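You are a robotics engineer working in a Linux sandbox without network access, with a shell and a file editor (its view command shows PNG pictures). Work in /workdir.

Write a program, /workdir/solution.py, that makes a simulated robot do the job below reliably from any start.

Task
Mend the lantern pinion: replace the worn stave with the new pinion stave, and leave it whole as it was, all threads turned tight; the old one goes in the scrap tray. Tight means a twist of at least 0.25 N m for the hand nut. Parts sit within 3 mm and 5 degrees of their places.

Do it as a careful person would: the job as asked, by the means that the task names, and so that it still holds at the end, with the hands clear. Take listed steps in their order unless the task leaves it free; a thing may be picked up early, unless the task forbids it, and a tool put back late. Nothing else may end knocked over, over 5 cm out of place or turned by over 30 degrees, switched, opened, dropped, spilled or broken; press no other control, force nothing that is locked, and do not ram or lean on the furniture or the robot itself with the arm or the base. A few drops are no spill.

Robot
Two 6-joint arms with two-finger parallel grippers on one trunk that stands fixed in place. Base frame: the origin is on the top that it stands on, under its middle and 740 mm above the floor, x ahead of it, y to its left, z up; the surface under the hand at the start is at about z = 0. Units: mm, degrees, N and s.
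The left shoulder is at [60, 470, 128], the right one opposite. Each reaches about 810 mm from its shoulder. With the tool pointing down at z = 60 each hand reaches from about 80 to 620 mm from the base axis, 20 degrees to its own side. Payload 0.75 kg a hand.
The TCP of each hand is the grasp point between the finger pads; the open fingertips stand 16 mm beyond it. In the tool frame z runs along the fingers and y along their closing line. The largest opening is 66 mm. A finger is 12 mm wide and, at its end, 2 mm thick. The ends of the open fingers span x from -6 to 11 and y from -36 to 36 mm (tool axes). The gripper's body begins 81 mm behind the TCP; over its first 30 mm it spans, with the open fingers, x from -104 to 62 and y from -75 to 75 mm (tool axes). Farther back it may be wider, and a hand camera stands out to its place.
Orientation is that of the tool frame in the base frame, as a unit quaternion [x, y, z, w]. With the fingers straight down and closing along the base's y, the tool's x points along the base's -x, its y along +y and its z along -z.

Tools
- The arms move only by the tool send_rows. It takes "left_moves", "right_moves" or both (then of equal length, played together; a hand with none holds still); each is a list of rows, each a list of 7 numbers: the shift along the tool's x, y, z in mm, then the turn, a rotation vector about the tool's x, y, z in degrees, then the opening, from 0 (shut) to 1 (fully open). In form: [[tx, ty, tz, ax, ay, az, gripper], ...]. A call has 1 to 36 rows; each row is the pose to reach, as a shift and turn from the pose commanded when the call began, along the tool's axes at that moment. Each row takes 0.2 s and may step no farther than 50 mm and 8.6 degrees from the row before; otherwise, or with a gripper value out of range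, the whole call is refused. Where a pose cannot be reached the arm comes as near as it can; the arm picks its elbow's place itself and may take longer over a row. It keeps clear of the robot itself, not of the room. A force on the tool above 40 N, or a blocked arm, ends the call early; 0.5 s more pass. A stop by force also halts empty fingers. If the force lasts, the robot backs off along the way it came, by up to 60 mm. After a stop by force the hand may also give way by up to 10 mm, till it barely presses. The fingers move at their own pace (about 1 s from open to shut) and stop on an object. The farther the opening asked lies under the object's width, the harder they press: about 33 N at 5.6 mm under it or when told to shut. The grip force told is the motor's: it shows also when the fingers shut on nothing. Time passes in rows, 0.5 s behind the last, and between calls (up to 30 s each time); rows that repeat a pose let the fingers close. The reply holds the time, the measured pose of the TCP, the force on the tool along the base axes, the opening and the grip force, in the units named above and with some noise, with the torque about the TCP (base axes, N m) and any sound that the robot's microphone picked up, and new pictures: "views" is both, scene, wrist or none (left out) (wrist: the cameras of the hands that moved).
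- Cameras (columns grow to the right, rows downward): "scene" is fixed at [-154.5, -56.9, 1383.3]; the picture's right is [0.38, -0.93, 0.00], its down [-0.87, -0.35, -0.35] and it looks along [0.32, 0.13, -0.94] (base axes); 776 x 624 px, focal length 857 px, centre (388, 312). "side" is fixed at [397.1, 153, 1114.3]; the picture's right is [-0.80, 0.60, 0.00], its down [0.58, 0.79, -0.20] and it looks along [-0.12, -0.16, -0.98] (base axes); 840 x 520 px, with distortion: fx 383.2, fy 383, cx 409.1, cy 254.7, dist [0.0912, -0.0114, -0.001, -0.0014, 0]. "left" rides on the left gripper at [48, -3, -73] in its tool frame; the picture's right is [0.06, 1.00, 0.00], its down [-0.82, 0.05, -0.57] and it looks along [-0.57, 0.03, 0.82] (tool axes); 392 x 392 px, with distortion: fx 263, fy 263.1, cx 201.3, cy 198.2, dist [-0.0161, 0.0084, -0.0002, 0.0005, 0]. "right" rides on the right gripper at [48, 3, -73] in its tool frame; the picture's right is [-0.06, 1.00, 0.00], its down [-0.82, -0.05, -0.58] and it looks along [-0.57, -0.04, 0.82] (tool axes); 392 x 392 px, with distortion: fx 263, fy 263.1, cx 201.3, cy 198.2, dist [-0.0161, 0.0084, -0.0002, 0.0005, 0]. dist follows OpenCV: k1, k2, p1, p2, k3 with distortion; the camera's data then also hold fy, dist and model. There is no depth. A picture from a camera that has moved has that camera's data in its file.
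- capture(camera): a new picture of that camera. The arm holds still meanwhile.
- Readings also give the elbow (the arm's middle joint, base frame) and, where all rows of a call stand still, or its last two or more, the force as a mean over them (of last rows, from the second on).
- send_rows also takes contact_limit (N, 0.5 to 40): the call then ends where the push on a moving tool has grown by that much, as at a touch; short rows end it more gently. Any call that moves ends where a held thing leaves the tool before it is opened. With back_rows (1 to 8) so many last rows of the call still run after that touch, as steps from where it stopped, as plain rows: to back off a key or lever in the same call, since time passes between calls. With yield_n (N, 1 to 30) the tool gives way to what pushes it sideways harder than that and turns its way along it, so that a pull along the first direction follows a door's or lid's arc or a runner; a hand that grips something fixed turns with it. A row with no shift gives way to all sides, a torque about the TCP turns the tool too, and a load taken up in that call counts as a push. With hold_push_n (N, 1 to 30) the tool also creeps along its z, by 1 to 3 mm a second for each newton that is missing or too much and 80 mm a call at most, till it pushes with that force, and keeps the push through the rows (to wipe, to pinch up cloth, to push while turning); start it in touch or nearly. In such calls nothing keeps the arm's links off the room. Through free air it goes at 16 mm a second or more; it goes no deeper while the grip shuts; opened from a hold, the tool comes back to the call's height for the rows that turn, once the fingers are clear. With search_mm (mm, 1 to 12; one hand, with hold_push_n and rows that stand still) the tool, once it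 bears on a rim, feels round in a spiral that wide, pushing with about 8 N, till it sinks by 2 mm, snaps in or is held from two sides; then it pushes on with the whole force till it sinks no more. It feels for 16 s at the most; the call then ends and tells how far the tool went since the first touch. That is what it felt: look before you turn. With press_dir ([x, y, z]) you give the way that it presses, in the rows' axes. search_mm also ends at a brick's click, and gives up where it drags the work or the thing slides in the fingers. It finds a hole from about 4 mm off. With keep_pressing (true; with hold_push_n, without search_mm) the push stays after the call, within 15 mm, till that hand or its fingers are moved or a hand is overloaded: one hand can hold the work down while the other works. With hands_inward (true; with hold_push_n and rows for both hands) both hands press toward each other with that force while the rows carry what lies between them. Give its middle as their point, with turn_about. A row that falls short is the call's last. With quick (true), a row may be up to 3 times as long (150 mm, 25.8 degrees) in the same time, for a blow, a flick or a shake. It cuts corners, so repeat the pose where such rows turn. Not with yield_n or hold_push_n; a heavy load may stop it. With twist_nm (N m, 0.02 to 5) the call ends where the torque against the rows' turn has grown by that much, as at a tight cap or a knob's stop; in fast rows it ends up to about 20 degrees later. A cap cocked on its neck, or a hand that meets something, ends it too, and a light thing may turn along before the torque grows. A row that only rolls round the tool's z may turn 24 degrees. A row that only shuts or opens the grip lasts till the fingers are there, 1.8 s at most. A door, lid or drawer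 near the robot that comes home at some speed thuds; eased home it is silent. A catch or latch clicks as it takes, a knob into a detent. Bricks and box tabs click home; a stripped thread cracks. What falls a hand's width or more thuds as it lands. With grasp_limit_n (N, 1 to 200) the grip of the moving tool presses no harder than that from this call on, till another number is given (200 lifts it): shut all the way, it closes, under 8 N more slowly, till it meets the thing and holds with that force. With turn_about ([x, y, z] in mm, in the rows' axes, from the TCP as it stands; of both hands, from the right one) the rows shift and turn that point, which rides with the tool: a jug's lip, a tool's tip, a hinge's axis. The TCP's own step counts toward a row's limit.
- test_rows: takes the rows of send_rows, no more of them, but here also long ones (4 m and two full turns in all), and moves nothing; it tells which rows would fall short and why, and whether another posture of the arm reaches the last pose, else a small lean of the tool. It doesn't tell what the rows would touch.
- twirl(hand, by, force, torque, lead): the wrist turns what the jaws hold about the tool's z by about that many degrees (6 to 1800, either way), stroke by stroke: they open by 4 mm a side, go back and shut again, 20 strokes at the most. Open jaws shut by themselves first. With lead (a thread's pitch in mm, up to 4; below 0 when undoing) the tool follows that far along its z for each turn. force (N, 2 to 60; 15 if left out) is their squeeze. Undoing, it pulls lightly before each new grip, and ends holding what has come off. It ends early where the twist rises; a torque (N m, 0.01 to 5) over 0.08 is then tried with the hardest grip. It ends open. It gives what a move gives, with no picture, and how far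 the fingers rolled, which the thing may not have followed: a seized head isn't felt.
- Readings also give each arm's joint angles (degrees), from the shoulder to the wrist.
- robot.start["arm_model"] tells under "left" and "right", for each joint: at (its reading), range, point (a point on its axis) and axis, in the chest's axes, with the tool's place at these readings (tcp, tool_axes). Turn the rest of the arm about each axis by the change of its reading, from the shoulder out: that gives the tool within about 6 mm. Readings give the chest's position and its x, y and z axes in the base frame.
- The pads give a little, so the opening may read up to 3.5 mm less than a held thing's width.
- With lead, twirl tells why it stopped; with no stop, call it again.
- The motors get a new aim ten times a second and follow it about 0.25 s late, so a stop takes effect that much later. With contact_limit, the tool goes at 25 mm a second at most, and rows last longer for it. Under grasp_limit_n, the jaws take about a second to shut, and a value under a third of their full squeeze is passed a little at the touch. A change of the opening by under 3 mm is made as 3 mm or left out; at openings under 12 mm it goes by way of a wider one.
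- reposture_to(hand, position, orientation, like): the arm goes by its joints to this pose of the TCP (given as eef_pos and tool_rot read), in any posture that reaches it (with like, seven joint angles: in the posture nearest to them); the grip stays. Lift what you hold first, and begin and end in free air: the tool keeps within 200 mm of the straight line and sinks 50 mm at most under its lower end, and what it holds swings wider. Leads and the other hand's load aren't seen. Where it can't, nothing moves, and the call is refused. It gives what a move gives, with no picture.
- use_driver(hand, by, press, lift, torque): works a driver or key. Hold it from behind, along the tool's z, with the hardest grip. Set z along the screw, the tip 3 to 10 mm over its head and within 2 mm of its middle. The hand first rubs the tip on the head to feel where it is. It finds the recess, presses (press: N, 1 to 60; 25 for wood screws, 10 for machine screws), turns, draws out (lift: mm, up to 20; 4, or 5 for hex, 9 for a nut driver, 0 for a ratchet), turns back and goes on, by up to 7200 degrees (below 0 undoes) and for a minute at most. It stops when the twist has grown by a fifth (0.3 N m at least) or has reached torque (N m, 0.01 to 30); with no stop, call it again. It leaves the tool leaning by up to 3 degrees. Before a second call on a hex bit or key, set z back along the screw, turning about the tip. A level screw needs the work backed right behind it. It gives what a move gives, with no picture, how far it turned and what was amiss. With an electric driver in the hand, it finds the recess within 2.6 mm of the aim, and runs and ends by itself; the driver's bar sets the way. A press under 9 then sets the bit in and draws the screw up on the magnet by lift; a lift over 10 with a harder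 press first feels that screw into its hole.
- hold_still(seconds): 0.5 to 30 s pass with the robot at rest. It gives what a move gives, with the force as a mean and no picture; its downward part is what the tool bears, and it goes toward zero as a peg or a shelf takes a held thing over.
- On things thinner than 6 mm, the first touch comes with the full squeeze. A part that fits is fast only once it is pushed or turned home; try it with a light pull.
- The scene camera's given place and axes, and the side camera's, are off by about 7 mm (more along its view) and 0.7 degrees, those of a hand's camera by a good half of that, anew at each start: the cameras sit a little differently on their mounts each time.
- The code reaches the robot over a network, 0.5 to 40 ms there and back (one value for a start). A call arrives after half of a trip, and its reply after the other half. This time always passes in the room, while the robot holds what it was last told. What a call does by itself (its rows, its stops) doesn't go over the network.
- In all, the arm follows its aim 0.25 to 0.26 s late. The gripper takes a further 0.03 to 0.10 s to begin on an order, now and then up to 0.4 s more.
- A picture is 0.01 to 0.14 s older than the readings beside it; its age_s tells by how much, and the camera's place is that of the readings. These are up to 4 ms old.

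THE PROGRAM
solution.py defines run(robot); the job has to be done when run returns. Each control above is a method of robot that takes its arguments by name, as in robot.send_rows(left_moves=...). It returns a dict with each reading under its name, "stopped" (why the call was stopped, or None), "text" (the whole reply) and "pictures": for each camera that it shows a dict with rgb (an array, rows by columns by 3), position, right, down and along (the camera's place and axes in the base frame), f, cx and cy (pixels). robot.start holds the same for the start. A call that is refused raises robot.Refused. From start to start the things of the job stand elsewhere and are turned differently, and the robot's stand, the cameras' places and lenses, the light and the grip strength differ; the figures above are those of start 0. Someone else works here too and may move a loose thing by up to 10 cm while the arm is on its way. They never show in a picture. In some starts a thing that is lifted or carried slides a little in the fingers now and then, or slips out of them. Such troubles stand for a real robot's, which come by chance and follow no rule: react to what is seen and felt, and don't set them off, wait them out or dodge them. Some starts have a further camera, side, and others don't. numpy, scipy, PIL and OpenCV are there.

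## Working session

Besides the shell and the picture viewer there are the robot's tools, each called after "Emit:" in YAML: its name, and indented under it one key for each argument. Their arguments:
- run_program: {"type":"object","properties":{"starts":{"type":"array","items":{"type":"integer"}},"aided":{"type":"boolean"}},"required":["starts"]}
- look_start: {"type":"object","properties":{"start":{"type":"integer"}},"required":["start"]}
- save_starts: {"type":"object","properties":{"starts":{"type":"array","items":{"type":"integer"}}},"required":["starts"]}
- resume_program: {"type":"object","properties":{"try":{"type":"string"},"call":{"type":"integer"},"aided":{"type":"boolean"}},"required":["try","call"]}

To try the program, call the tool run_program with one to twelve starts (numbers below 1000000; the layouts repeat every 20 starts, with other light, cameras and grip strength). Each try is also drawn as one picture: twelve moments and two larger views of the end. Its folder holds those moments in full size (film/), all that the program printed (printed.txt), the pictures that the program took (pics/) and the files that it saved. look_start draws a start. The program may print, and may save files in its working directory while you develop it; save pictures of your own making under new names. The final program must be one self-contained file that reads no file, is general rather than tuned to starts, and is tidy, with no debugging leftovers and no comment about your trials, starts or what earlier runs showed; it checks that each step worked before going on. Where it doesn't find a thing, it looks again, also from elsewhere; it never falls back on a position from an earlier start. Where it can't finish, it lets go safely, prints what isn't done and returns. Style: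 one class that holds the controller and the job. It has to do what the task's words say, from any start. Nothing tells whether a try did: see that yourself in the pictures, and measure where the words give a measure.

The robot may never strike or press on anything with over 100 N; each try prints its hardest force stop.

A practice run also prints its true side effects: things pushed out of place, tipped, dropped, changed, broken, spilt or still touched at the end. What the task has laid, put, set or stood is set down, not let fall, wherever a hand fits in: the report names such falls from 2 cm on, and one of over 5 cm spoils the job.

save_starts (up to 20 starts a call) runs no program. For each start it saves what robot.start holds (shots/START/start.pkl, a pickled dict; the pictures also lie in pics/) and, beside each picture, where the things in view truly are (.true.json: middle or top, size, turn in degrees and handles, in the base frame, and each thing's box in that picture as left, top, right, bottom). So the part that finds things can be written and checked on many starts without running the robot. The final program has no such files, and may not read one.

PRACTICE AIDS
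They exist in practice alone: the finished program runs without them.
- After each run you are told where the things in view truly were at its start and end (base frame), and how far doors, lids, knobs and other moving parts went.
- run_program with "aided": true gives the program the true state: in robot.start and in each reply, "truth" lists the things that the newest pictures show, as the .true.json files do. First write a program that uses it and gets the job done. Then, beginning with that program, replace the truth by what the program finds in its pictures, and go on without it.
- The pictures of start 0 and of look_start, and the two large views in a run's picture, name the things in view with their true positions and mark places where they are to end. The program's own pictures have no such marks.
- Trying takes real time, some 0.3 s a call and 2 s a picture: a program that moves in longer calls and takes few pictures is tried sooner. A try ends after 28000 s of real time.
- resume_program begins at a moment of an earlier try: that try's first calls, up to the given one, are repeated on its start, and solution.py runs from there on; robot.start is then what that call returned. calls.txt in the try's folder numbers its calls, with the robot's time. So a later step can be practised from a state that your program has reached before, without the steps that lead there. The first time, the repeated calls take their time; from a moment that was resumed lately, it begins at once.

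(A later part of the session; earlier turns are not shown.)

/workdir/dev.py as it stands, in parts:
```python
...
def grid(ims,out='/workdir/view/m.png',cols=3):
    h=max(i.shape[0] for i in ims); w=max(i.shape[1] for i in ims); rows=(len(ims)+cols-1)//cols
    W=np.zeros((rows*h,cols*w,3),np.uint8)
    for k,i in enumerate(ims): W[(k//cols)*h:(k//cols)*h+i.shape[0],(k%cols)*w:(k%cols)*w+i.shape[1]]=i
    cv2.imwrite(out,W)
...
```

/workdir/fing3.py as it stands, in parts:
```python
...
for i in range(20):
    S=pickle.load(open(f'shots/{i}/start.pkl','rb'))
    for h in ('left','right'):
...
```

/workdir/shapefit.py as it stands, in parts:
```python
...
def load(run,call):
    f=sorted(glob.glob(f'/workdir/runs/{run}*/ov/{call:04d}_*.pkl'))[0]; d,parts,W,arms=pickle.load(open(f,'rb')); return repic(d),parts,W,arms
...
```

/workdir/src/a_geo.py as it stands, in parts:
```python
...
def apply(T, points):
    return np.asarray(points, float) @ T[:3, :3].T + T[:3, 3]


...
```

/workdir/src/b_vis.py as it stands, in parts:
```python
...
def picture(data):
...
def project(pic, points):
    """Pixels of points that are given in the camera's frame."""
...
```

```bash
cd /workdir; cat src/e_job.py; cat dev.py harness.py exp.py solution.py
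```

```text
# ---------------------------------------------------------------- the robot at its job

FULL_OPENING = 66.0
PAD_MIDDLE = 3.0
# How far each joint may rest from its command, and where it does on average.
LAG_LOW, LAG_HIGH = np.radians([[-0.5, -0.7, -1.0, -0.7, -0.7, -0.5], [0.5, 2.5, 1.0, 0.7, 0.7, 0.5]])
LAG_MEAN = np.radians([0, 0.8, 0, 0, 0, 0])


class PinionMender:
    def __init__(self, robot):
        self.robot = robot
        self.arms = {hand: new_arm(robot.start, hand) for hand in ("left", "right")}
        for arm in self.arms.values():
            arm.q = read_angles(arm, robot.start)
            arm.command = reading(robot.start, arm.hand)
            arm.opening = FULL_OPENING
        self.take_in(robot.start)
        self.stand = self.board = None
        self.touched = False
        self.parts = {}

    def note(self, *words):  # DEV
        pass  # DEV

    def keep(self, name, pic, items):  # DEV
        pass  # DEV

    # ------------------------------------------------------------ talking to the robot

    def call(self, control, **arguments):
        reply = getattr(self.robot, control)(**arguments)
        self.take_in(reply)
        return reply

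    def take_in(self, reply):
        self.reply = reply
        for arm in self.arms.values():
            if arm.hand + "_eef_pos" not in reply:
                continue
            arm.q = read_angles(arm, reply)
            arm.width, arm.squeeze = reply[arm.hand + "_grip_width"], reply[arm.hand + "_grip_force"]
            arm.force = np.array(reply[arm.hand + "_contact_force"], float)
            aim = angles_for(arm, arm.command, arm.q - LAG_MEAN, truly=False)
            lag = LAG_MEAN if aim is None else arm.q - aim
            arm.lag = lag
            if aim is None or (lag < LAG_LOW).any() or (lag > LAG_HIGH).any():
                arm.command = chain(arm, arm.q - np.clip(lag, LAG_LOW, LAG_HIGH))[0]

    def tool(self, arm):
        return true_pose(arm, arm.q)

    def send(self, arm, commands, opening=None, views="none", **options):
        """Plays a list of commanded poses; tells why it was stopped, if it was."""
        if opening is not None:
            arm.opening = float(np.clip(opening, 0, FULL_OPENING))
        for first in range(0, len(commands), 36):
            part = commands[first:first + 36]
            rows = [gap(arm.command, T) for T in part]
            rows = [[*map(float, row[:3]), *map(float, np.degrees(row[3:])), arm.opening / FULL_OPENING] for row in rows]
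            arm.command = part[-1]
            last = first + 36 >= len(commands)
            reply = self.call("send_rows", **{arm.hand + "_moves": rows}, views=views if last else "none", **options)
            if reply["stopped"]:
                self.note("stopped:", reply["stopped"])
                return reply["stopped"]
        return None

    # ------------------------------------------------------------ moving

    def course(self, arm, goals, pace):
        """Commands that lead through these true poses in straight lines, pace mm for each row."""
        commands, q, here = [], arm.q, arm.command
        for goal in goals:
            ahead = angles_for(arm, goal, q)
            if ahead is None:
                raise Trouble(f"the {arm.hand} hand can't reach {np.round(goal[:3, 3])}")
            there = chain(arm, ahead - LAG_MEAN)[0]
            swing = np.degrees(np.abs(ahead - q).max() + np.linalg.norm(gap(here, there)[3:])) / 2
            n = int(np.ceil(max(np.linalg.norm(there[:3, 3] - here[:3, 3]) / pace, swing / min(5.0, pace / 3), 1)))
            offset = rotvec(chain(arm, q - LAG_MEAN)[0][:3, :3].T @ here[:3, :3])
            for s in np.arange(1, n + 1) / n:
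                R = chain(arm, q + s * (ahead - q) - LAG_MEAN)[0][:3, :3] @ turn(offset * (1 - s))
                commands.append(pose(here[:3, 3] + s * (there[:3, 3] - here[:3, 3]), R))
            q, here = ahead, there
        return commands

    def move(self, arm, goals, opening=None, pace=25.0, look=False):
        commands = self.course(arm, goals, pace)
        stopped = self.send(arm, commands + commands[-1:] * 2, opening, views="wrist" if look else "none")
        return self.look(arm, fresh=False) if look and not stopped else stopped

    def tip(self, arm):
        """The point that is steered, in the tool's frame: the foot of what is held, else the pads."""
        return arm.held.in_hand[:3, 3] if arm.held else PAD

    def nudged(self, arm, shift, twist=NONE):
        """The command moved on by a shift, and a turn about the tip, that are given in true axes."""
        R, tip = self.tool(arm)[:3, :3], pose(self.tip(arm))
        return arm.command @ tip @ step(np.r_[np.asarray(shift) @ R, np.asarray(twist) @ R]) @ inv(tip)

    def miss(self, arm, goal):
        tool, tip = self.tool(arm), self.tip(arm)
        return apply(goal, tip) - apply(tool, tip), rotvec(goal[:3, :3] @ tool[:3, :3].T)

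    def steer(self, arm, goal, within=0.8, height=2.5, stride=3.0, rounds=70, push=14.0, until=None, guided=False, **options):
        """Brings the tool to a true pose in small corrected steps, going down only while it is on line.
        With until "above" or "below" it ends once it is past the goal's height that way. Tells whether
        it got there; it gives up after so many mm of push without progress."""
        stuck, last, tries = 0, None, 0
        for _ in range(rounds):
            shift, twist = self.miss(arm, goal)
            aside, askew = np.hypot(*shift[:2]), np.degrees(np.linalg.norm(twist))
            self.note("  steer", shift.round(1), np.degrees(twist).round(1), arm.force, np.degrees(arm.lag).round(2))
            level = {None: abs(shift[2]) < height, "below": shift[2] > 0, "above": shift[2] < 0}[until]
            tries += level
            slack = 1 + 0.06 * tries
            if level and (until or aside < within * slack and askew < 1.2 * slack):
                return True
            if last is not None and last[1]:
                stuck = stuck + last[1] if abs(last[0] - shift[2]) < 0.25 else 0
            if stuck > push:
                return False
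            rise = 0.0 if level else np.sign(shift[2]) * np.clip(0.4 * abs(shift[2]), 1.5 if until else 0.8, stride)
            if aside > 2.5 * within and rise < 0 and not guided:
                rise = 0.0
            if guided:
                side = 0.7 * shift[:2] * max(0, 1 - 0.8 / (aside + 1e-6))
            else:
                side = np.where(np.abs(shift[:2]) > 0.4 * within, 0.7 * shift[:2], 0)
            twist = np.where(np.abs(twist) > np.radians(0.7), 0.5 * twist, 0)
            last = shift[2], abs(rise)
            if self.send(arm, [self.nudged(arm, np.r_[np.clip(side, -8, 8), rise], np.clip(twist, -0.06, 0.06))], **options):
                return False
        return False

    def roll(self, arm, degrees, pace=22.0, views="none", **options):
        """Turns the tool about its own axis; tells why it was stopped, if it was."""
        n = int(np.ceil(abs(degrees) / pace))
        rows = [[0.0, 0.0, 0.0, 0.0, 0.0, float(degrees * min(k / n, 1)), arm.opening / FULL_OPENING] for k in range(1, n + 2)]
        arm.command = arm.command @ pose(NONE, turn(UP * np.radians(degrees)))
        return self.call("send_rows", **{arm.hand + "_moves": rows}, views=views, **options)["stopped"]

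    def grip(self, arm, opening, views="none", **options):
        return self.send(arm, [arm.command] * 2, opening, views, **options)

    # ------------------------------------------------------------ seeing

    def scenery(self, board=True):
        """What stands where it was built, in the stand's frame, and the solids of what the hands hold."""
        back = inv(self.stand)
        known = [placed(part.shape, back @ part.T, part.mounted and part.landmark)
                 for part in self.parts.values() if part.T is not None]
        held = [placed(arm.held.shape, self.tool(arm) @ arm.held.in_hand, False) for arm in self.arms.values() if arm.held]
        return joined([STAND, placed(BOARD, back @ self.board, board)] + known), joined(held).solids

    def hand_picture(self, arm, fresh):
        if fresh:
            self.send(arm, [arm.command], views="wrist")
        pic = picture(self.reply["pictures"][arm.hand])
        self.seat(arm, pic)
        return pic

    def seat(self, arm, pic):
        tool = self.tool(arm)
        pic.eye = tool @ camera_seat(arm)
        pic.blind[:] = 0
        blind_fingers(pic, tool, arm.width)

    def see_fingers(self, arm, data):
        """Learns from the fingers in a hand's picture how its camera is seated."""
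        pic = picture(data)
        pic.eye = camera_seat(arm)
        doubt = adjoint(pic.eye) @ np.linalg.cholesky(arm.errors_cov[15:, 15:] + spread(0.3, 0.05) ** 2)
        found = search(pic, fingers(arm.width), np.eye(4), doubt, 36, scales=(0.88, 0.94, 1, 1.06, 1.12))
        self.note("fingers", arm.hand, found.good, found.seen)
        if found.share > 0.7:
            arm.finger_sights.append(sight_of(found, np.eye(4), np.eye(4), pic.eye, None))
            calibrate(arm)

    def shift_stand(self, T):
        for part in self.parts.values():
            if part.mounted:
                part.T = T @ inv(self.stand) @ part.T
        self.stand = T

    def look(self, arm, fresh=True):
        """Takes a hand's picture and learns from the stand in it where the hand truly is."""
        pic = self.hand_picture(arm, fresh)
        tool = self.tool(arm)
        doubt = adjoint(inv(self.stand) @ tool) @ camera_doubt(arm, arm.q)
        if self.touched:
            fixed, held = self.scenery(board=False)
            slide = spread(3, 1)[:, [0, 1, 5]]
            found = search(pic, fixed, self.stand, np.c_[slide, doubt], 12, held)
            if found.good >= 60 and found.share > 0.6:
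                self.note("stand moved", (slide @ found.moved[:3])[[0, 1, 5]] * [1, 1, 57.3])
                self.shift_stand(self.stand @ step(slide @ found.moved[:3]))
                self.touched = False
        fixed, held = self.scenery()
        if len(arm.sights) == 0:
            found = search(pic, fixed, self.stand, doubt, 54, held, rolls=(-5, 0, 5), scales=(0.92, 1, 1.08))
        else:
            found = search(pic, fixed, self.stand, doubt, 12 if len(arm.sights) < 4 else 3, held)
        pic.sure = found.good >= 40 and found.share > 0.6 and not self.touched
        if pic.sure:
            arm.sights.append(sight_of(found, self.stand, tool, pic.eye, arm.q))
            calibrate(arm)
            self.seat(arm, pic)
        self.note("look", arm.hand, found.good, found.seen, "moved", gap(tool, self.tool(arm))[:3].round(2), "strain", round(np.linalg.norm(found.moved), 1))
        self.keep("look", pic, [(fixed, self.stand, held)])
        return pic

    # ------------------------------------------------------------ planning

    def solids(self, without=()):
        known = [part for part in self.parts.values() if part.T is not None and not any(part is p for p in without)]
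        return joined([placed(STAND, self.stand, False), placed(BOARD, self.board, False)]
                      + [placed(part.shape, part.T, False) for part in known]).solids

    def plan_grip(self, arm, part, T, shifts, yaws, leans):
        """The best pose of the tool for gripping a part at T and moving it by each of the shifts."""
        point = apply(T, UP * part.grip)
        solids, hand, facing = self.solids([part]), hand_points(part.opening), heading(arm, point)
        options = []
        for yaw in yaws:
            for lean in leans:
                goal = tool_at(point, yaw, np.radians(lean))
                room = min(clearance(solids, apply(goal, hand) + shift) for shift in shifts)
                wish = abs(np.degrees(wrap(yaw - facing))) / 15 + abs(lean - leans[0]) / 8
                if room > 1.5:
                    options.append((min(room, 10) - wish, goal, room, np.degrees(wrap(yaw - facing)), lean))
        best, most = None, -np.inf
        for worth, goal, *about in sorted(options, key=lambda option: -option[0]):
            if worth < most:
                break
            margin = min(ease(arm, pose(shift) @ goal) for shift in shifts)
            if margin > 4 and worth - max(0, 30 - margin) / 4 > most:
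                best, most = goal, worth - max(0, 30 - margin) / 4
                self.note("grip option", part.name, np.round(about, 1), round(margin))
        return best
import sys,pickle,glob,json,time,os
for _f in sorted(glob.glob('/workdir/src/[a-z]_*.py')): exec(compile(open(_f).read(),_f,'exec'))
np.set_printoptions(precision=2,suppress=True,linewidth=200)
def overlay(pic,items,scale=2.5,crop=None,text=None,blind=False):
    rgb=pic.rgb.copy()
    if blind: rgb[pic.blind>0,2]=np.maximum(rgb[pic.blind>0,2],110)
    im=cv2.resize(rgb,None,fx=scale,fy=scale,interpolation=cv2.INTER_CUBIC)[:,:,::-1].copy()
    cols=[(0,255,0),(255,0,255),(255,255,0),(0,255,255),(0,0,255)]
    for k,it in enumerate(items):
        idx,pts,px,nr=lay(pic,it[0],it[1],it[2] if len(it)>2 else ())
        for p in px: cv2.circle(im,tuple(np.round(((p+0.5)*scale-0.5)*16).astype(int)),int(16*1.1),cols[k%5],-1,cv2.LINE_AA,4)
    if crop is not None:
        a=[int(c*scale) for c in crop]; im=im[max(a[1],0):a[3],max(a[0],0):a[2]].copy()
    if text: cv2.putText(im,text,(4,14),0,0.5,(0,255,255),1,cv2.LINE_AA)
    return im
def grid(ims,out='/workdir/view/m.png',cols=3):
    h=max(i.shape[0] for i in ims); w=max(i.shape[1] for i in ims); rows=(len(ims)+cols-1)//cols
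    W=np.zeros((rows*h,cols*w,3),np.uint8)
    for k,i in enumerate(ims): W[(k//cols)*h:(k//cols)*h+i.shape[0],(k%cols)*w:(k%cols)*w+i.shape[1]]=i
    cv2.imwrite(out,W)
def stand_true(i):
    t=json.load(open(f'/workdir/shots/{i%20}/pics/000_scene.true.json'))
    c=[x for x in t['things'] if x['name']=='top disc'][0]['centre']; return upright(c[0],c[1],0)
"""dev harness: logging, overlays, checkpoints"""
from dev import *
import traceback
class Dev(PinionMender):
    calls=0; nk=0; logf=None; pics=True
    def note(self,*w):
        with open('log.txt','a') as f: f.write(f"[{self.calls} {self.reply.get('t',0):.0f}s] "+' '.join(str(x) for x in w)+'\n')
    def keep(self,name,pic,items):
        os.makedirs('ov',exist_ok=True); self.nk+=1
        cv2.imwrite(f'ov/{self.calls:04d}_{self.nk:03d}_{name}.jpg',overlay(pic,items,2,text=f'{self.calls} {name}'),[1,92])
        pickle.dump((dict(rgb=pic.rgb,f=pic.f,centre=pic.centre,dist=pic.dist,eye=pic.eye,blind=pic.blind),
            {k:(p.T,getattr(p,'in_hand',None)) for k,p in self.parts.items()},self.stand,{h:(self.tool(a),a.width) for h,a in self.arms.items()}),open(f'ov/{self.calls:04d}_{self.nk:03d}_{name}.pkl','wb'))
    def call(self,control,**a):
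        self.calls+=1
        r=super().call(control,**a)
        if r.get('truth') and r.get('pictures'): self.truth=r['truth']
        if control not in('send_rows','capture','hold_still') or r['stopped'] or 'hold_push_n' in a or 'sound' in r['text']:
            self.note(control,{k:v for k,v in a.items() if 'moves' not in k},' | '.join(l for l in r['text'].split('\n') if not any(x in l for x in('_eef','_tool_rot','joint','elbow','chest','moment'))))
        return r
    def mark(self,name):
        d={k:v for k,v in self.__dict__.items() if k!='robot'}
        pickle.dump(d,open(f'mark_{name}.pkl','wb')); self.note('MARK',name,'call',self.calls); print('MARK',name,self.calls)
    @classmethod
    def load(cls,robot,path):
        s=cls.__new__(cls); s.__dict__.update(pickle.load(open(path,'rb'))); s.robot=robot; s.refresh(); return s
    def refresh(self):
        for p in self.parts.values(): p.shape=globals()[p.kind]
    def true_of(self,name):
        return [(t['centre'],t.get('yaw'),t.get('tilt')) for t in getattr(self,'truth',[]) if t['name']==name and 'centre' in t]
def repic(d):
    pic=picture(dict(rgb=d['rgb'],f=d['f'][0],fy=d['f'][1],cx=d['centre'][0]+.5,cy=d['centre'][1]+.5,dist=d['dist'],position=d['eye'][:3,3],right=d['eye'][:3,0],down=d['eye'][:3,1],along=d['eye'][:3,2]))
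    pic.blind=d['blind']; return pic
from harness import *
class X(Dev):
    def st(s,tag,arm,name=None): 
        H=s.tool(arm)@arm.held.in_hand if arm.held else None
        tr=s.true_of(name) if name else ''
        if name and H is not None: tr=sorted(tr,key=lambda t:np.linalg.norm(np.array(t[0])-H[:3,3]))[:1]
        s.note(tag,'tool',s.tool(arm)[:3,3].round(1),'w',arm.width,arm.squeeze,'F',arm.force,'held',(H[:3,3].round(1),round(tilt_of(H),1)) if arm.held else None,tr)
    def add(s,name,kind,T,landmark=False,mounted=False):
        s.parts[name]=Record(name=name,kind=kind.upper(),T=T,landmark=landmark,mounted=mounted,in_hand=None,**vars(KINDS[kind])); return s.parts[name]
    def shut_on(s,arm,part):
        s.grip(arm,0); ih=inv(s.tool(arm))@part.T; ih[1,3]-=apply(ih,UP*part.grip)[1]; part.in_hand=ih; part.T=None; part.mounted=False; arm.held=part
    def let_go(s,arm,opening):
        part=arm.held; T=s.tool(arm)@part.in_hand; s.grip(arm,opening); arm.held=None; part.T=upright(T[0,3],T[1,3],T[2,3],yaw_of(T))
    def see_held(s,arm,eye,pic):
        part=arm.held; T=s.tool(arm)@part.in_hand
        doubt=adjoint(inv(part.in_hand)@pose(PAD))@spread([1,.4,1],[.6,2,1.5])
        f=search(pic,part.shape,T,doubt,9,s.solids()); s.note('held',eye.hand,f.good,f.seen,f.T[:3,3].round(1),round(tilt_of(f.T),1),round(np.degrees(yaw_of(f.T)),1),gap(T,f.T)[:3].round(1),np.degrees(gap(T,f.T)[3:]).round(1))
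        s.keep('held',pic,[(part.shape,f.T,s.solids())]); return f
    def relearn(s):
        for a in s.arms.values(): a.sights=a.sights[:0]; a.weights=a.weights[:0]; a.errors_cov=a.errors_cov*9
import sys; sys.path.insert(0,'/workdir')
from exp import *
def run(robot):
    s=X.load(robot,'/workdir/runs/013_start0/mark_discdown.pkl'); P=s.parts
    R,L=s.arms['right'],s.arms['left']; s.board=s.stand; s.touched=False; s.stand=upright(291,-39,0); W=s.stand; C=W[:3,3]
    old=dict(P); P.clear()
    s.add('cap','cap',old['cap'].T); s.add('nut','nut',upright(294.6,-174.3,12,np.radians(49.7))); s.add('washer','washer',old['washer'].T); s.add('disc','disc',upright(303,-409.1,12,np.radians(-37.5)))
    for k in range(6): s.add('worn' if k==3 else f'stave{k}','stave',W@pose(SOCKETS[k]),k!=3,True)
    s.add('new','stave',s.board@pose(HOLDER_HOLES[0]))
    s.relearn()
    for a,views in((R,[(-150,250,10),(-60,240,20),(-130,160,35),(-170,200,20)]),(L,[(-170,160,40),(-80,230,30),(-150,230,20)])):
        y=heading(a,C); d=np.array([np.cos(y),np.sin(y),0])
        for r,z,lean in views: s.move(a,[tool_at(C+d*r+UP*z,y,np.radians(lean))],look=True)
        if a is R: s.move(a,[tool_at(C+d*-190+UP*150,y,np.radians(40))],look=True)
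    worn=P['worn']; out=unit(np.r_[(worn.T[:3,3]-C)[:2],0]); y=heading(L,worn.T[:3,3])
    G=s.plan_grip(L,worn,worn.T,[NONE,UP*20,UP*45,UP*20+out*45],y+np.radians(np.arange(-90,91,10)),[45,40,35,50])
    s.move(L,[raised(G,110)],opening=worn.opening,look=True); s.move(L,[raised(G,50)],look=True)
    s.note(s.steer(L,raised(G,28),within=1.5,height=4,stride=5)); s.look(L)
    s.note(s.steer(L,G,within=1,height=2)); s.look(L); s.look(R); s.mark('worn0')
    T0=worn.T; s.shut_on(L,worn); s.touched=True; s.look(L); s.st('shut',L,'worn stave'); G=T0@inv(worn.in_hand)
    s.note(s.steer(L,raised(G,22),until='above',guided=True)); s.touched=True; s.see_held(L,L,s.look(L)); s.see_held(L,R,s.look(R)); s.st('lifted',L,'worn stave')
    s.move(L,[pose(UP*35+out*50)@G,pose(UP*120+out*60)@G],pace=12,look=True)
    tray=s.board@upright(-30,270,16); lean0=np.arccos(-G[2,2]); best=None
    for yaw in np.radians(np.arange(0,360,90)):
        g=tool_at(NONE,yaw,np.radians(-28)); H=g@worn.in_hand; mid=apply(H,UP*43); g=pose(tray[:3,3]-[mid[0],mid[1],H[2,3]-4])@g
        s.note('tray',np.degrees(yaw),ease(L,g),ease(L,raised(g,100)),apply(g,hand_points(32))[:,2].min(),tilt_of(H))
        if abs(np.sin(yaw))>0.5 and (best is None or ease(L,g)>best[0]): best=ease(L,g),g
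    g=best[1]; s.move(L,[pose([tray[0,3],tray[1,3]-60,200])@pose(NONE,G[:3,:3])],look=True); s.mark('worn1')
    s.move(L,[raised(g,130)],look=True); s.move(L,[raised(g,35)],look=True)
    s.note(s.steer(L,g,within=3,until='below',push=8,stride=4)); s.look(L); s.st('down',L,'worn stave')
    s.let_go(L,32); worn.T=None; s.look(L); s.note(s.true_of('worn stave')); s.move(L,[raised(g,130)],look=True)
    y=heading(L,C); d=np.array([np.cos(y),np.sin(y),0]); s.move(L,[tool_at(C-d*170+UP*150,y,np.radians(40))],opening=66,look=True); s.mark('worn2')
    new=P['new']; home=s.stand@pose(SOCKETS[3]); y=heading(R,home[:3,3])
    H=s.plan_grip(R,new,home,[NONE,UP*20,UP*45,UP*20+out*45],y+np.radians(np.arange(-90,91,10)),[20,15,25,30,35]); lean=np.degrees(np.arccos(-H[2,2]))
    G=s.plan_grip(R,new,new.T,[NONE,UP*40,UP*100],heading(R,new.T[:3,3])+np.radians(np.arange(-90,91,15)),[lean])
    s.move(R,[raised(G,110)],opening=new.opening,look=True); s.move(R,[raised(G,45)],look=True)
    s.note(s.steer(R,G,within=1,height=2)); s.look(R); T0=new.T; s.shut_on(R,new); s.see_held(R,R,s.look(R)); s.st('shut',R,'pinion stave'); G=T0@inv(new.in_hand)
    s.note(s.steer(R,raised(G,22),until='above',guided=True)); s.see_held(R,R,s.look(R)); s.st('lifted',R,'pinion stave')
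    s.move(R,[raised(G,110),pose(UP*50+out*60)@H,pose(UP*40)@H],pace=15,look=True); s.see_held(R,R,s.look(R)); s.see_held(R,L,s.look(L)); s.st('above',R,'pinion stave'); s.mark('new0')
```

View /workdir/start0/pics/000_scene.png

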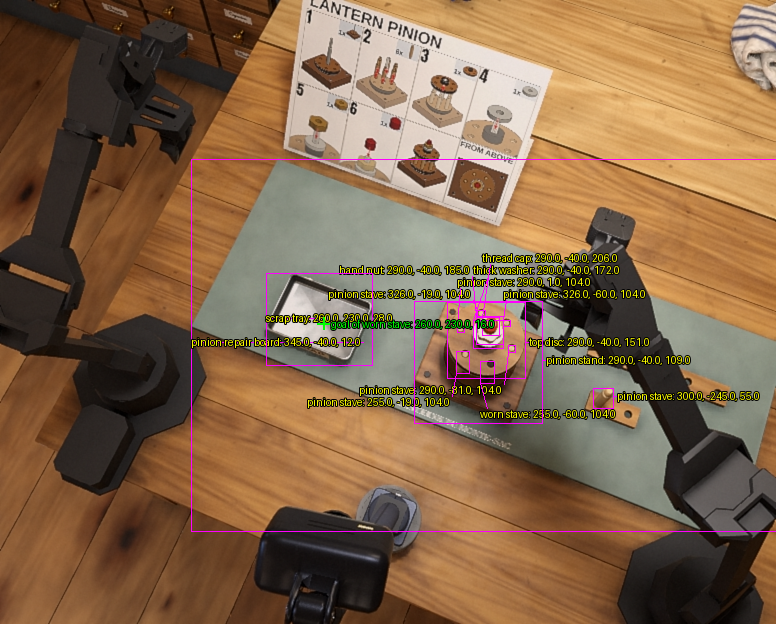

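```bash
cd /workdir; cat runs/014_start0/log.txt | grep -v "  steer" | cut -c1-200; cat ov.py big.py; cat shots/0/pics/000_scene.true.json | head -c 4000
```

```text
[412 427s] look right 453 525 moved [ 0.16 -0.55 -2.15] strain 1.8
[413 429s] look right 367 430 moved [-0.18  0.72  0.14] strain 0.6
[414 431s] look right 333 412 moved [ 0.89  1.04 -0.19] strain 1.7
[415 433s] look right 404 481 moved [-0.09  0.09  0.  ] strain 0.7
[416 436s] look right 338 435 moved [ 0.19  0.31 -0.53] strain 1.3
[417 437s] look left 440 488 moved [-1.37  0.19 -0.81] strain 1.1
[418 440s] look left 498 540 moved [-0.32  0.7  -0.35] strain 1.2
[419 441s] look left 561 597 moved [ 0.19  0.03 -0.29] strain 0.9
[419 441s] grip option worn [ 7.4 70.  35. ] 9
import sys,glob,cv2,numpy as np
from dev import grid
run=glob.glob(f'/workdir/runs/{sys.argv[1]}*')[0]; fs=sorted(glob.glob(run+'/ov/*.jpg'))
sel=sys.argv[2]; cols=int(sys.argv[3]) if len(sys.argv)>3 else 3; sc=float(sys.argv[4]) if len(sys.argv)>4 else 0.66
if ':' in sel: a,b=sel.split(':'); fs=fs[int(a) if a else None:int(b) if b else None]
else: fs=[f for k in sel.split(',') for f in fs if f.split('/')[-1].startswith(f'{int(k):04d}_')]
print([f.split('/')[-1] for f in fs]); grid([cv2.resize(cv2.imread(f),None,fx=sc,fy=sc,interpolation=cv2.INTER_AREA) for f in fs],cols=cols)
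import sys,glob,pickle,cv2,numpy as np
from dev import grid
# raw crops: big.py RUN calls x0,y0,x1,y1 scale cols [gamma]
run=glob.glob(f'/workdir/runs/{sys.argv[1]}*')[0]; ims=[]
c=[int(v) for v in sys.argv[3].split(',')]; sc=float(sys.argv[4]); g=float(sys.argv[6]) if len(sys.argv)>6 else 1
for k in sys.argv[2].split(','):
    for f in sorted(glob.glob(f'{run}/ov/{int(k):04d}_*.pkl')):
        rgb=pickle.load(open(f,'rb'))[0]['rgb'][c[1]:c[3],c[0]:c[2],::-1]
        im=cv2.resize((255*(rgb/255.)**g).astype(np.uint8),None,fx=sc,fy=sc,interpolation=cv2.INTER_CUBIC); cv2.putText(im,k,(4,14),0,0.5,(0,255,255),1); ims.append(im)
grid(ims,cols=int(sys.argv[5]))
{"time_s": 0.0, "things": [{"name": "pinion stave", "centre": [300.0, -245.0, 55.0], "size": [17.0, 17.0, 86.0], "yaw": -90.0, "tilt": 0, "foot_top_z": [12.0, 98.0], "box": [593, 388, 613, 408]}, {"name": "pinion stave", "centre": [290.0, -81.0, 104.0], "size": [17.0, 17.0, 86.0], "yaw": -90.0, "tilt": 0, "foot_top_z": [61.0, 147.0], "box": [508, 345, 515, 352]}, {"name": "pinion stave", "centre": [326.0, -60.0, 104.0], "size": [17.0, 17.0, 86.0], "yaw": -90.0, "tilt": 0, "foot_top_z": [61.0, 147.0], "box": [503, 320, 510, 326]}, {"name": "pinion stave", "centre": [326.0, -19.0, 104.0], "size": [17.0, 17.0, 86.0], "yaw": -90.0, "tilt": 0, "foot_top_z": [61.0, 147.0], "box": [477, 310, 485, 317]}, {"name": "pinion stave", "centre": [290.0, 1.0, 104.0], "size": [17.0, 17.0, 86.0], "yaw": -90.0, "tilt": 0, "foot_top_z": [61.0, 147.0], "box": [457, 326, 464, 332]}, {"name": "pinion stave", "centre": [255.0, -19.0, 104.0], "size": [17.0, 17.0, 86.0], "yaw": -90.0, "tilt": 0, "foot_top_z": [61.0, 147.0], "box": [456, 351, 469, 373]}, {"name": "top disc", "centre": [290.0, -40.0, 151.0], "size": [114.0, 116.0, 34.0], "yaw": -90.0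, "tilt": 0, "foot_top_z": [134.0, 168.0], "box": [447, 302, 525, 378]}, {"name": "thick washer", "centre": [290.0, -40.0, 172.0], "size": [44.0, 44.0, 8.0], "yaw": -90.0, "tilt": 0, "foot_top_z": [168.0, 176.0], "box": [473, 320, 503, 348]}, {"name": "hand nut", "centre": [290.0, -40.0, 185.0], "size": [40.0, 35.0, 18.0], "yaw": -90.0, "tilt": 0, "foot_top_z": [176.0, 194.0], "box": [476, 316, 503, 344]}, {"name": "thread cap", "centre": [290.0, -40.0, 206.0], "size": [22.0, 22.0, 20.0], "yaw": -90.0, "tilt": 0, "foot_top_z": [196.0, 216.0], "box": [482, 317, 499, 335]}, {"name": "worn stave", "centre": [255.0, -60.0, 104.0], "size": [17.0, 17.0, 86.0], "yaw": -90.0, "tilt": 0, "foot_top_z": [61.0, 147.0], "box": [480, 361, 494, 383]}, {"name": "scrap tray", "top": [260.0, 230.0, 16.0], "size": [144.0, 104.0], "yaw": -90.0}, {"name": "pinion stand", "centre": [290.0, -40.0, 109.0], "size": [170.0, 150.0, 194.0], "yaw": -90.0, "tilt": 0, "foot_top_z": [12.0, 206.0], "box": [414, 301, 542, 423]}, {"name": "pinion repair board", "centre": [345.0, -40.0, 12.0], "size": [940.0, 350.0, 24.0], "yaw": -90.0, "tilt": 0, "foot_top_z": [0.0, 25.0], "box": [191, 159, 776, 531]}, {"name": "scrap tray", "centre": [260.0, 230.0, 28.0], "size": [150.0, 110.0, 32.0], "yaw": -90.0, "tilt": 0, "foot_top_z": [12.0, 44.0], "box": [266, 273, 372, 365]}]}
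```

```bash
cd /workdir; python ov.py 014 0:8 4 0.6
```

```text
['0412_090_look.jpg', '0413_091_look.jpg', '0414_092_look.jpg', '0415_093_look.jpg', '0416_094_look.jpg', '0417_095_look.jpg', '0418_096_look.jpg', '0419_097_look.jpg']
```

View /workdir/view/m.png

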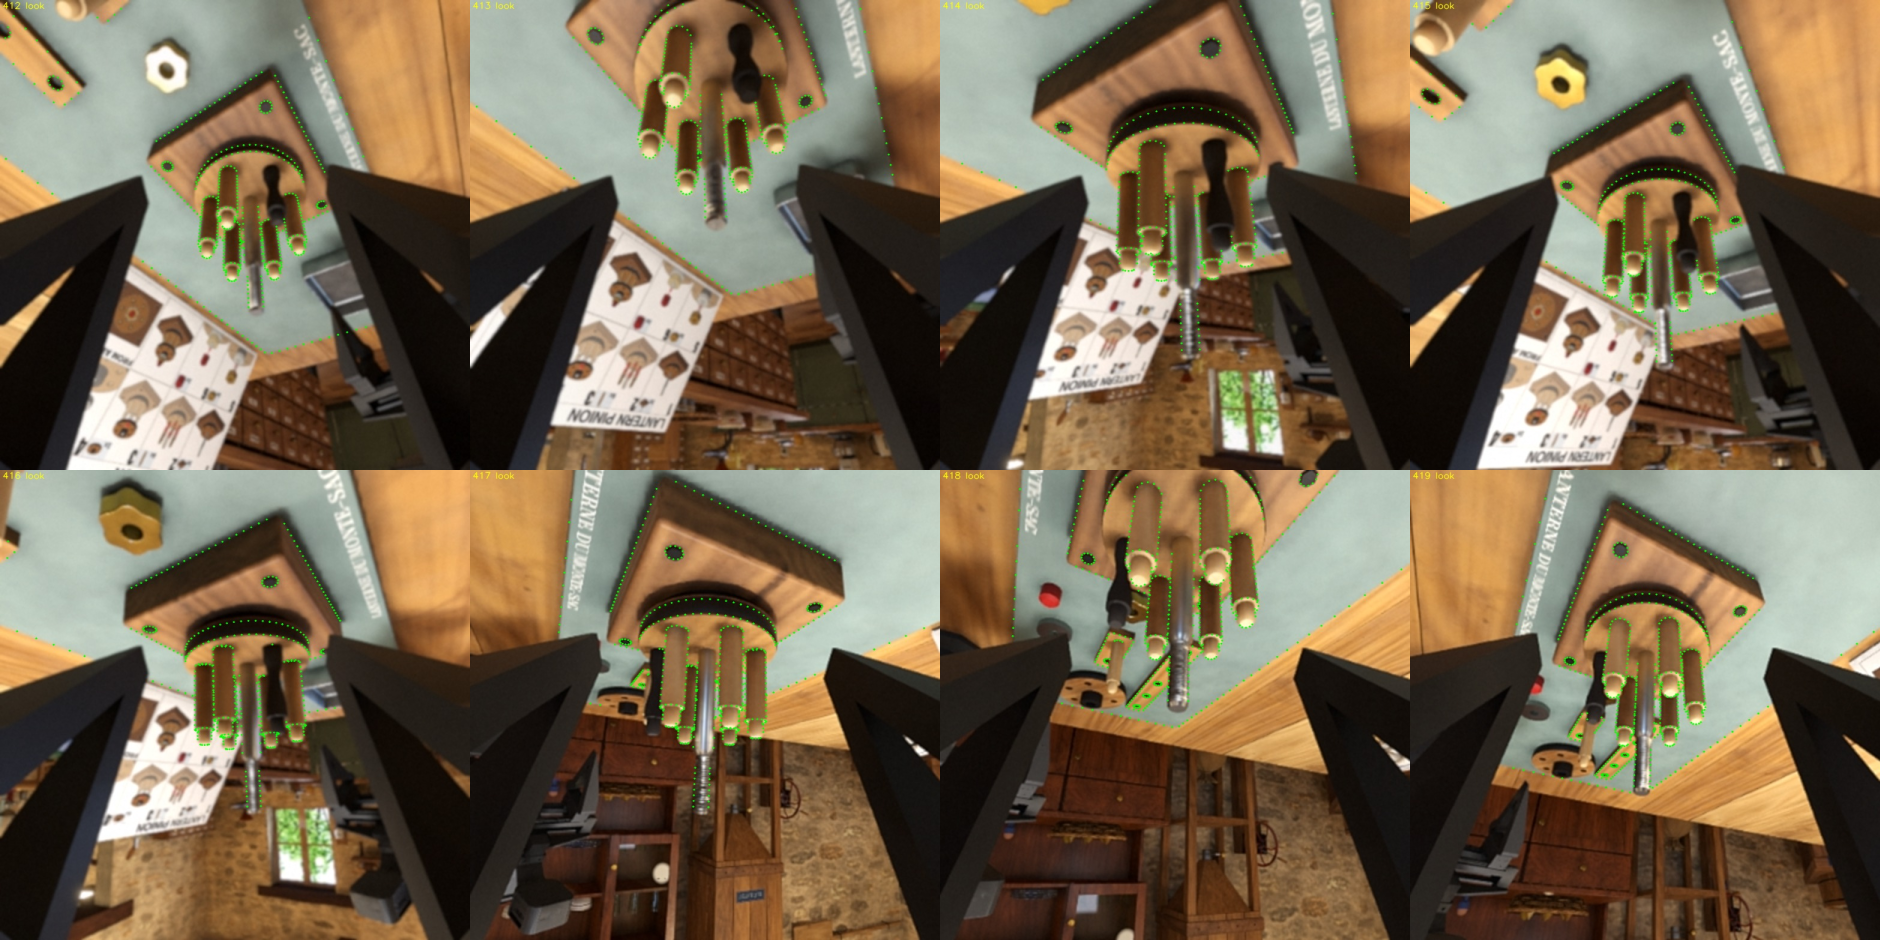

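```bash
cd /workdir; cat > t3.py <<'E'
from dev import *
ims=[]
for i in range(20):
    st=pickle.load(open(f'shots/{i}/start.pkl','rb')); pic=picture(st['pictures']['scene'])
    im=pic.rgb[:,:,::-1].copy()
    for p in ([0,0,0],[100,0,0],[0,0,128],[60,470,0],[60,-470,0]):
        px=project(pic,apply(inv(pic.eye),p)); cv2.circle(im,tuple(np.round(px).astype(int)),4,(0,255,0),-1)
    cv2.putText(im,str(i),(10,30),0,1,(0,255,255),2)
    ims.append(cv2.resize(im,(388,312),interpolation=cv2.INTER_AREA))
    print(i,pic.eye[:3,3].round(0),pic.size,list(st['pictures']))
grid(ims,cols=5)
E
python t3.py
```

```text
0 [-154.  -57. 1383.] [776 624] ['scene', 'right', 'left', 'side']
1 [ -98. -402.  987.] [776 624] ['scene', 'right', 'left', 'side']
2 [-187. -608.  388.] [776 624] ['scene', 'right', 'left', 'side']
3 [  41.  -38. 1066.] [776 624] ['scene', 'right', 'left', 'side']
4 [ -26.  -53. 1053.] [776 624] ['scene', 'right', 'left', 'side']
5 [ -95. -702.  730.] [776 624] ['scene', 'right', 'left', 'side']
6 [-247.  775. 1131.] [776 624] ['scene', 'right', 'left', 'side']
7 [-365. -738.  856.] [776 624] ['scene', 'right', 'left', 'side']
8 [-185. -615. 1302.] [776 624] ['scene', 'right', 'left', 'side']
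9 [ 144.   68. 1116.] [776 624] ['scene', 'right', 'left', 'side']
10 [-47. 599. 902.] [776 624] ['scene', 'right', 'left', 'side']
11 [1012.  -60.  670.] [776 624] ['scene', 'right', 'left', 'side']
12 [-242. -577.  488.] [776 624] ['scene', 'right', 'left', 'side']
13 [-298. -635.  816.] [776 624] ['scene', 'right', 'left', 'side']
14 [-251. -414.  760.] [776 624] ['scene', 'right', 'left', 'side']
15 [ -97. -283.  927.] [776 624] ['scene', 'right', 'left', 'side']
16 [-75. 603. 872.] [776 624] ['scene', 'right', 'left', 'side']
17 [-219.  716. 1200.] [776 624] ['scene', 'right', 'left', 'side']
18 [ 108.  302. 1104.] [776 624] ['scene', 'right', 'left', 'side']
19 [-132. -695.  876.] [776 624] ['scene', 'right', 'left', 'side']
```

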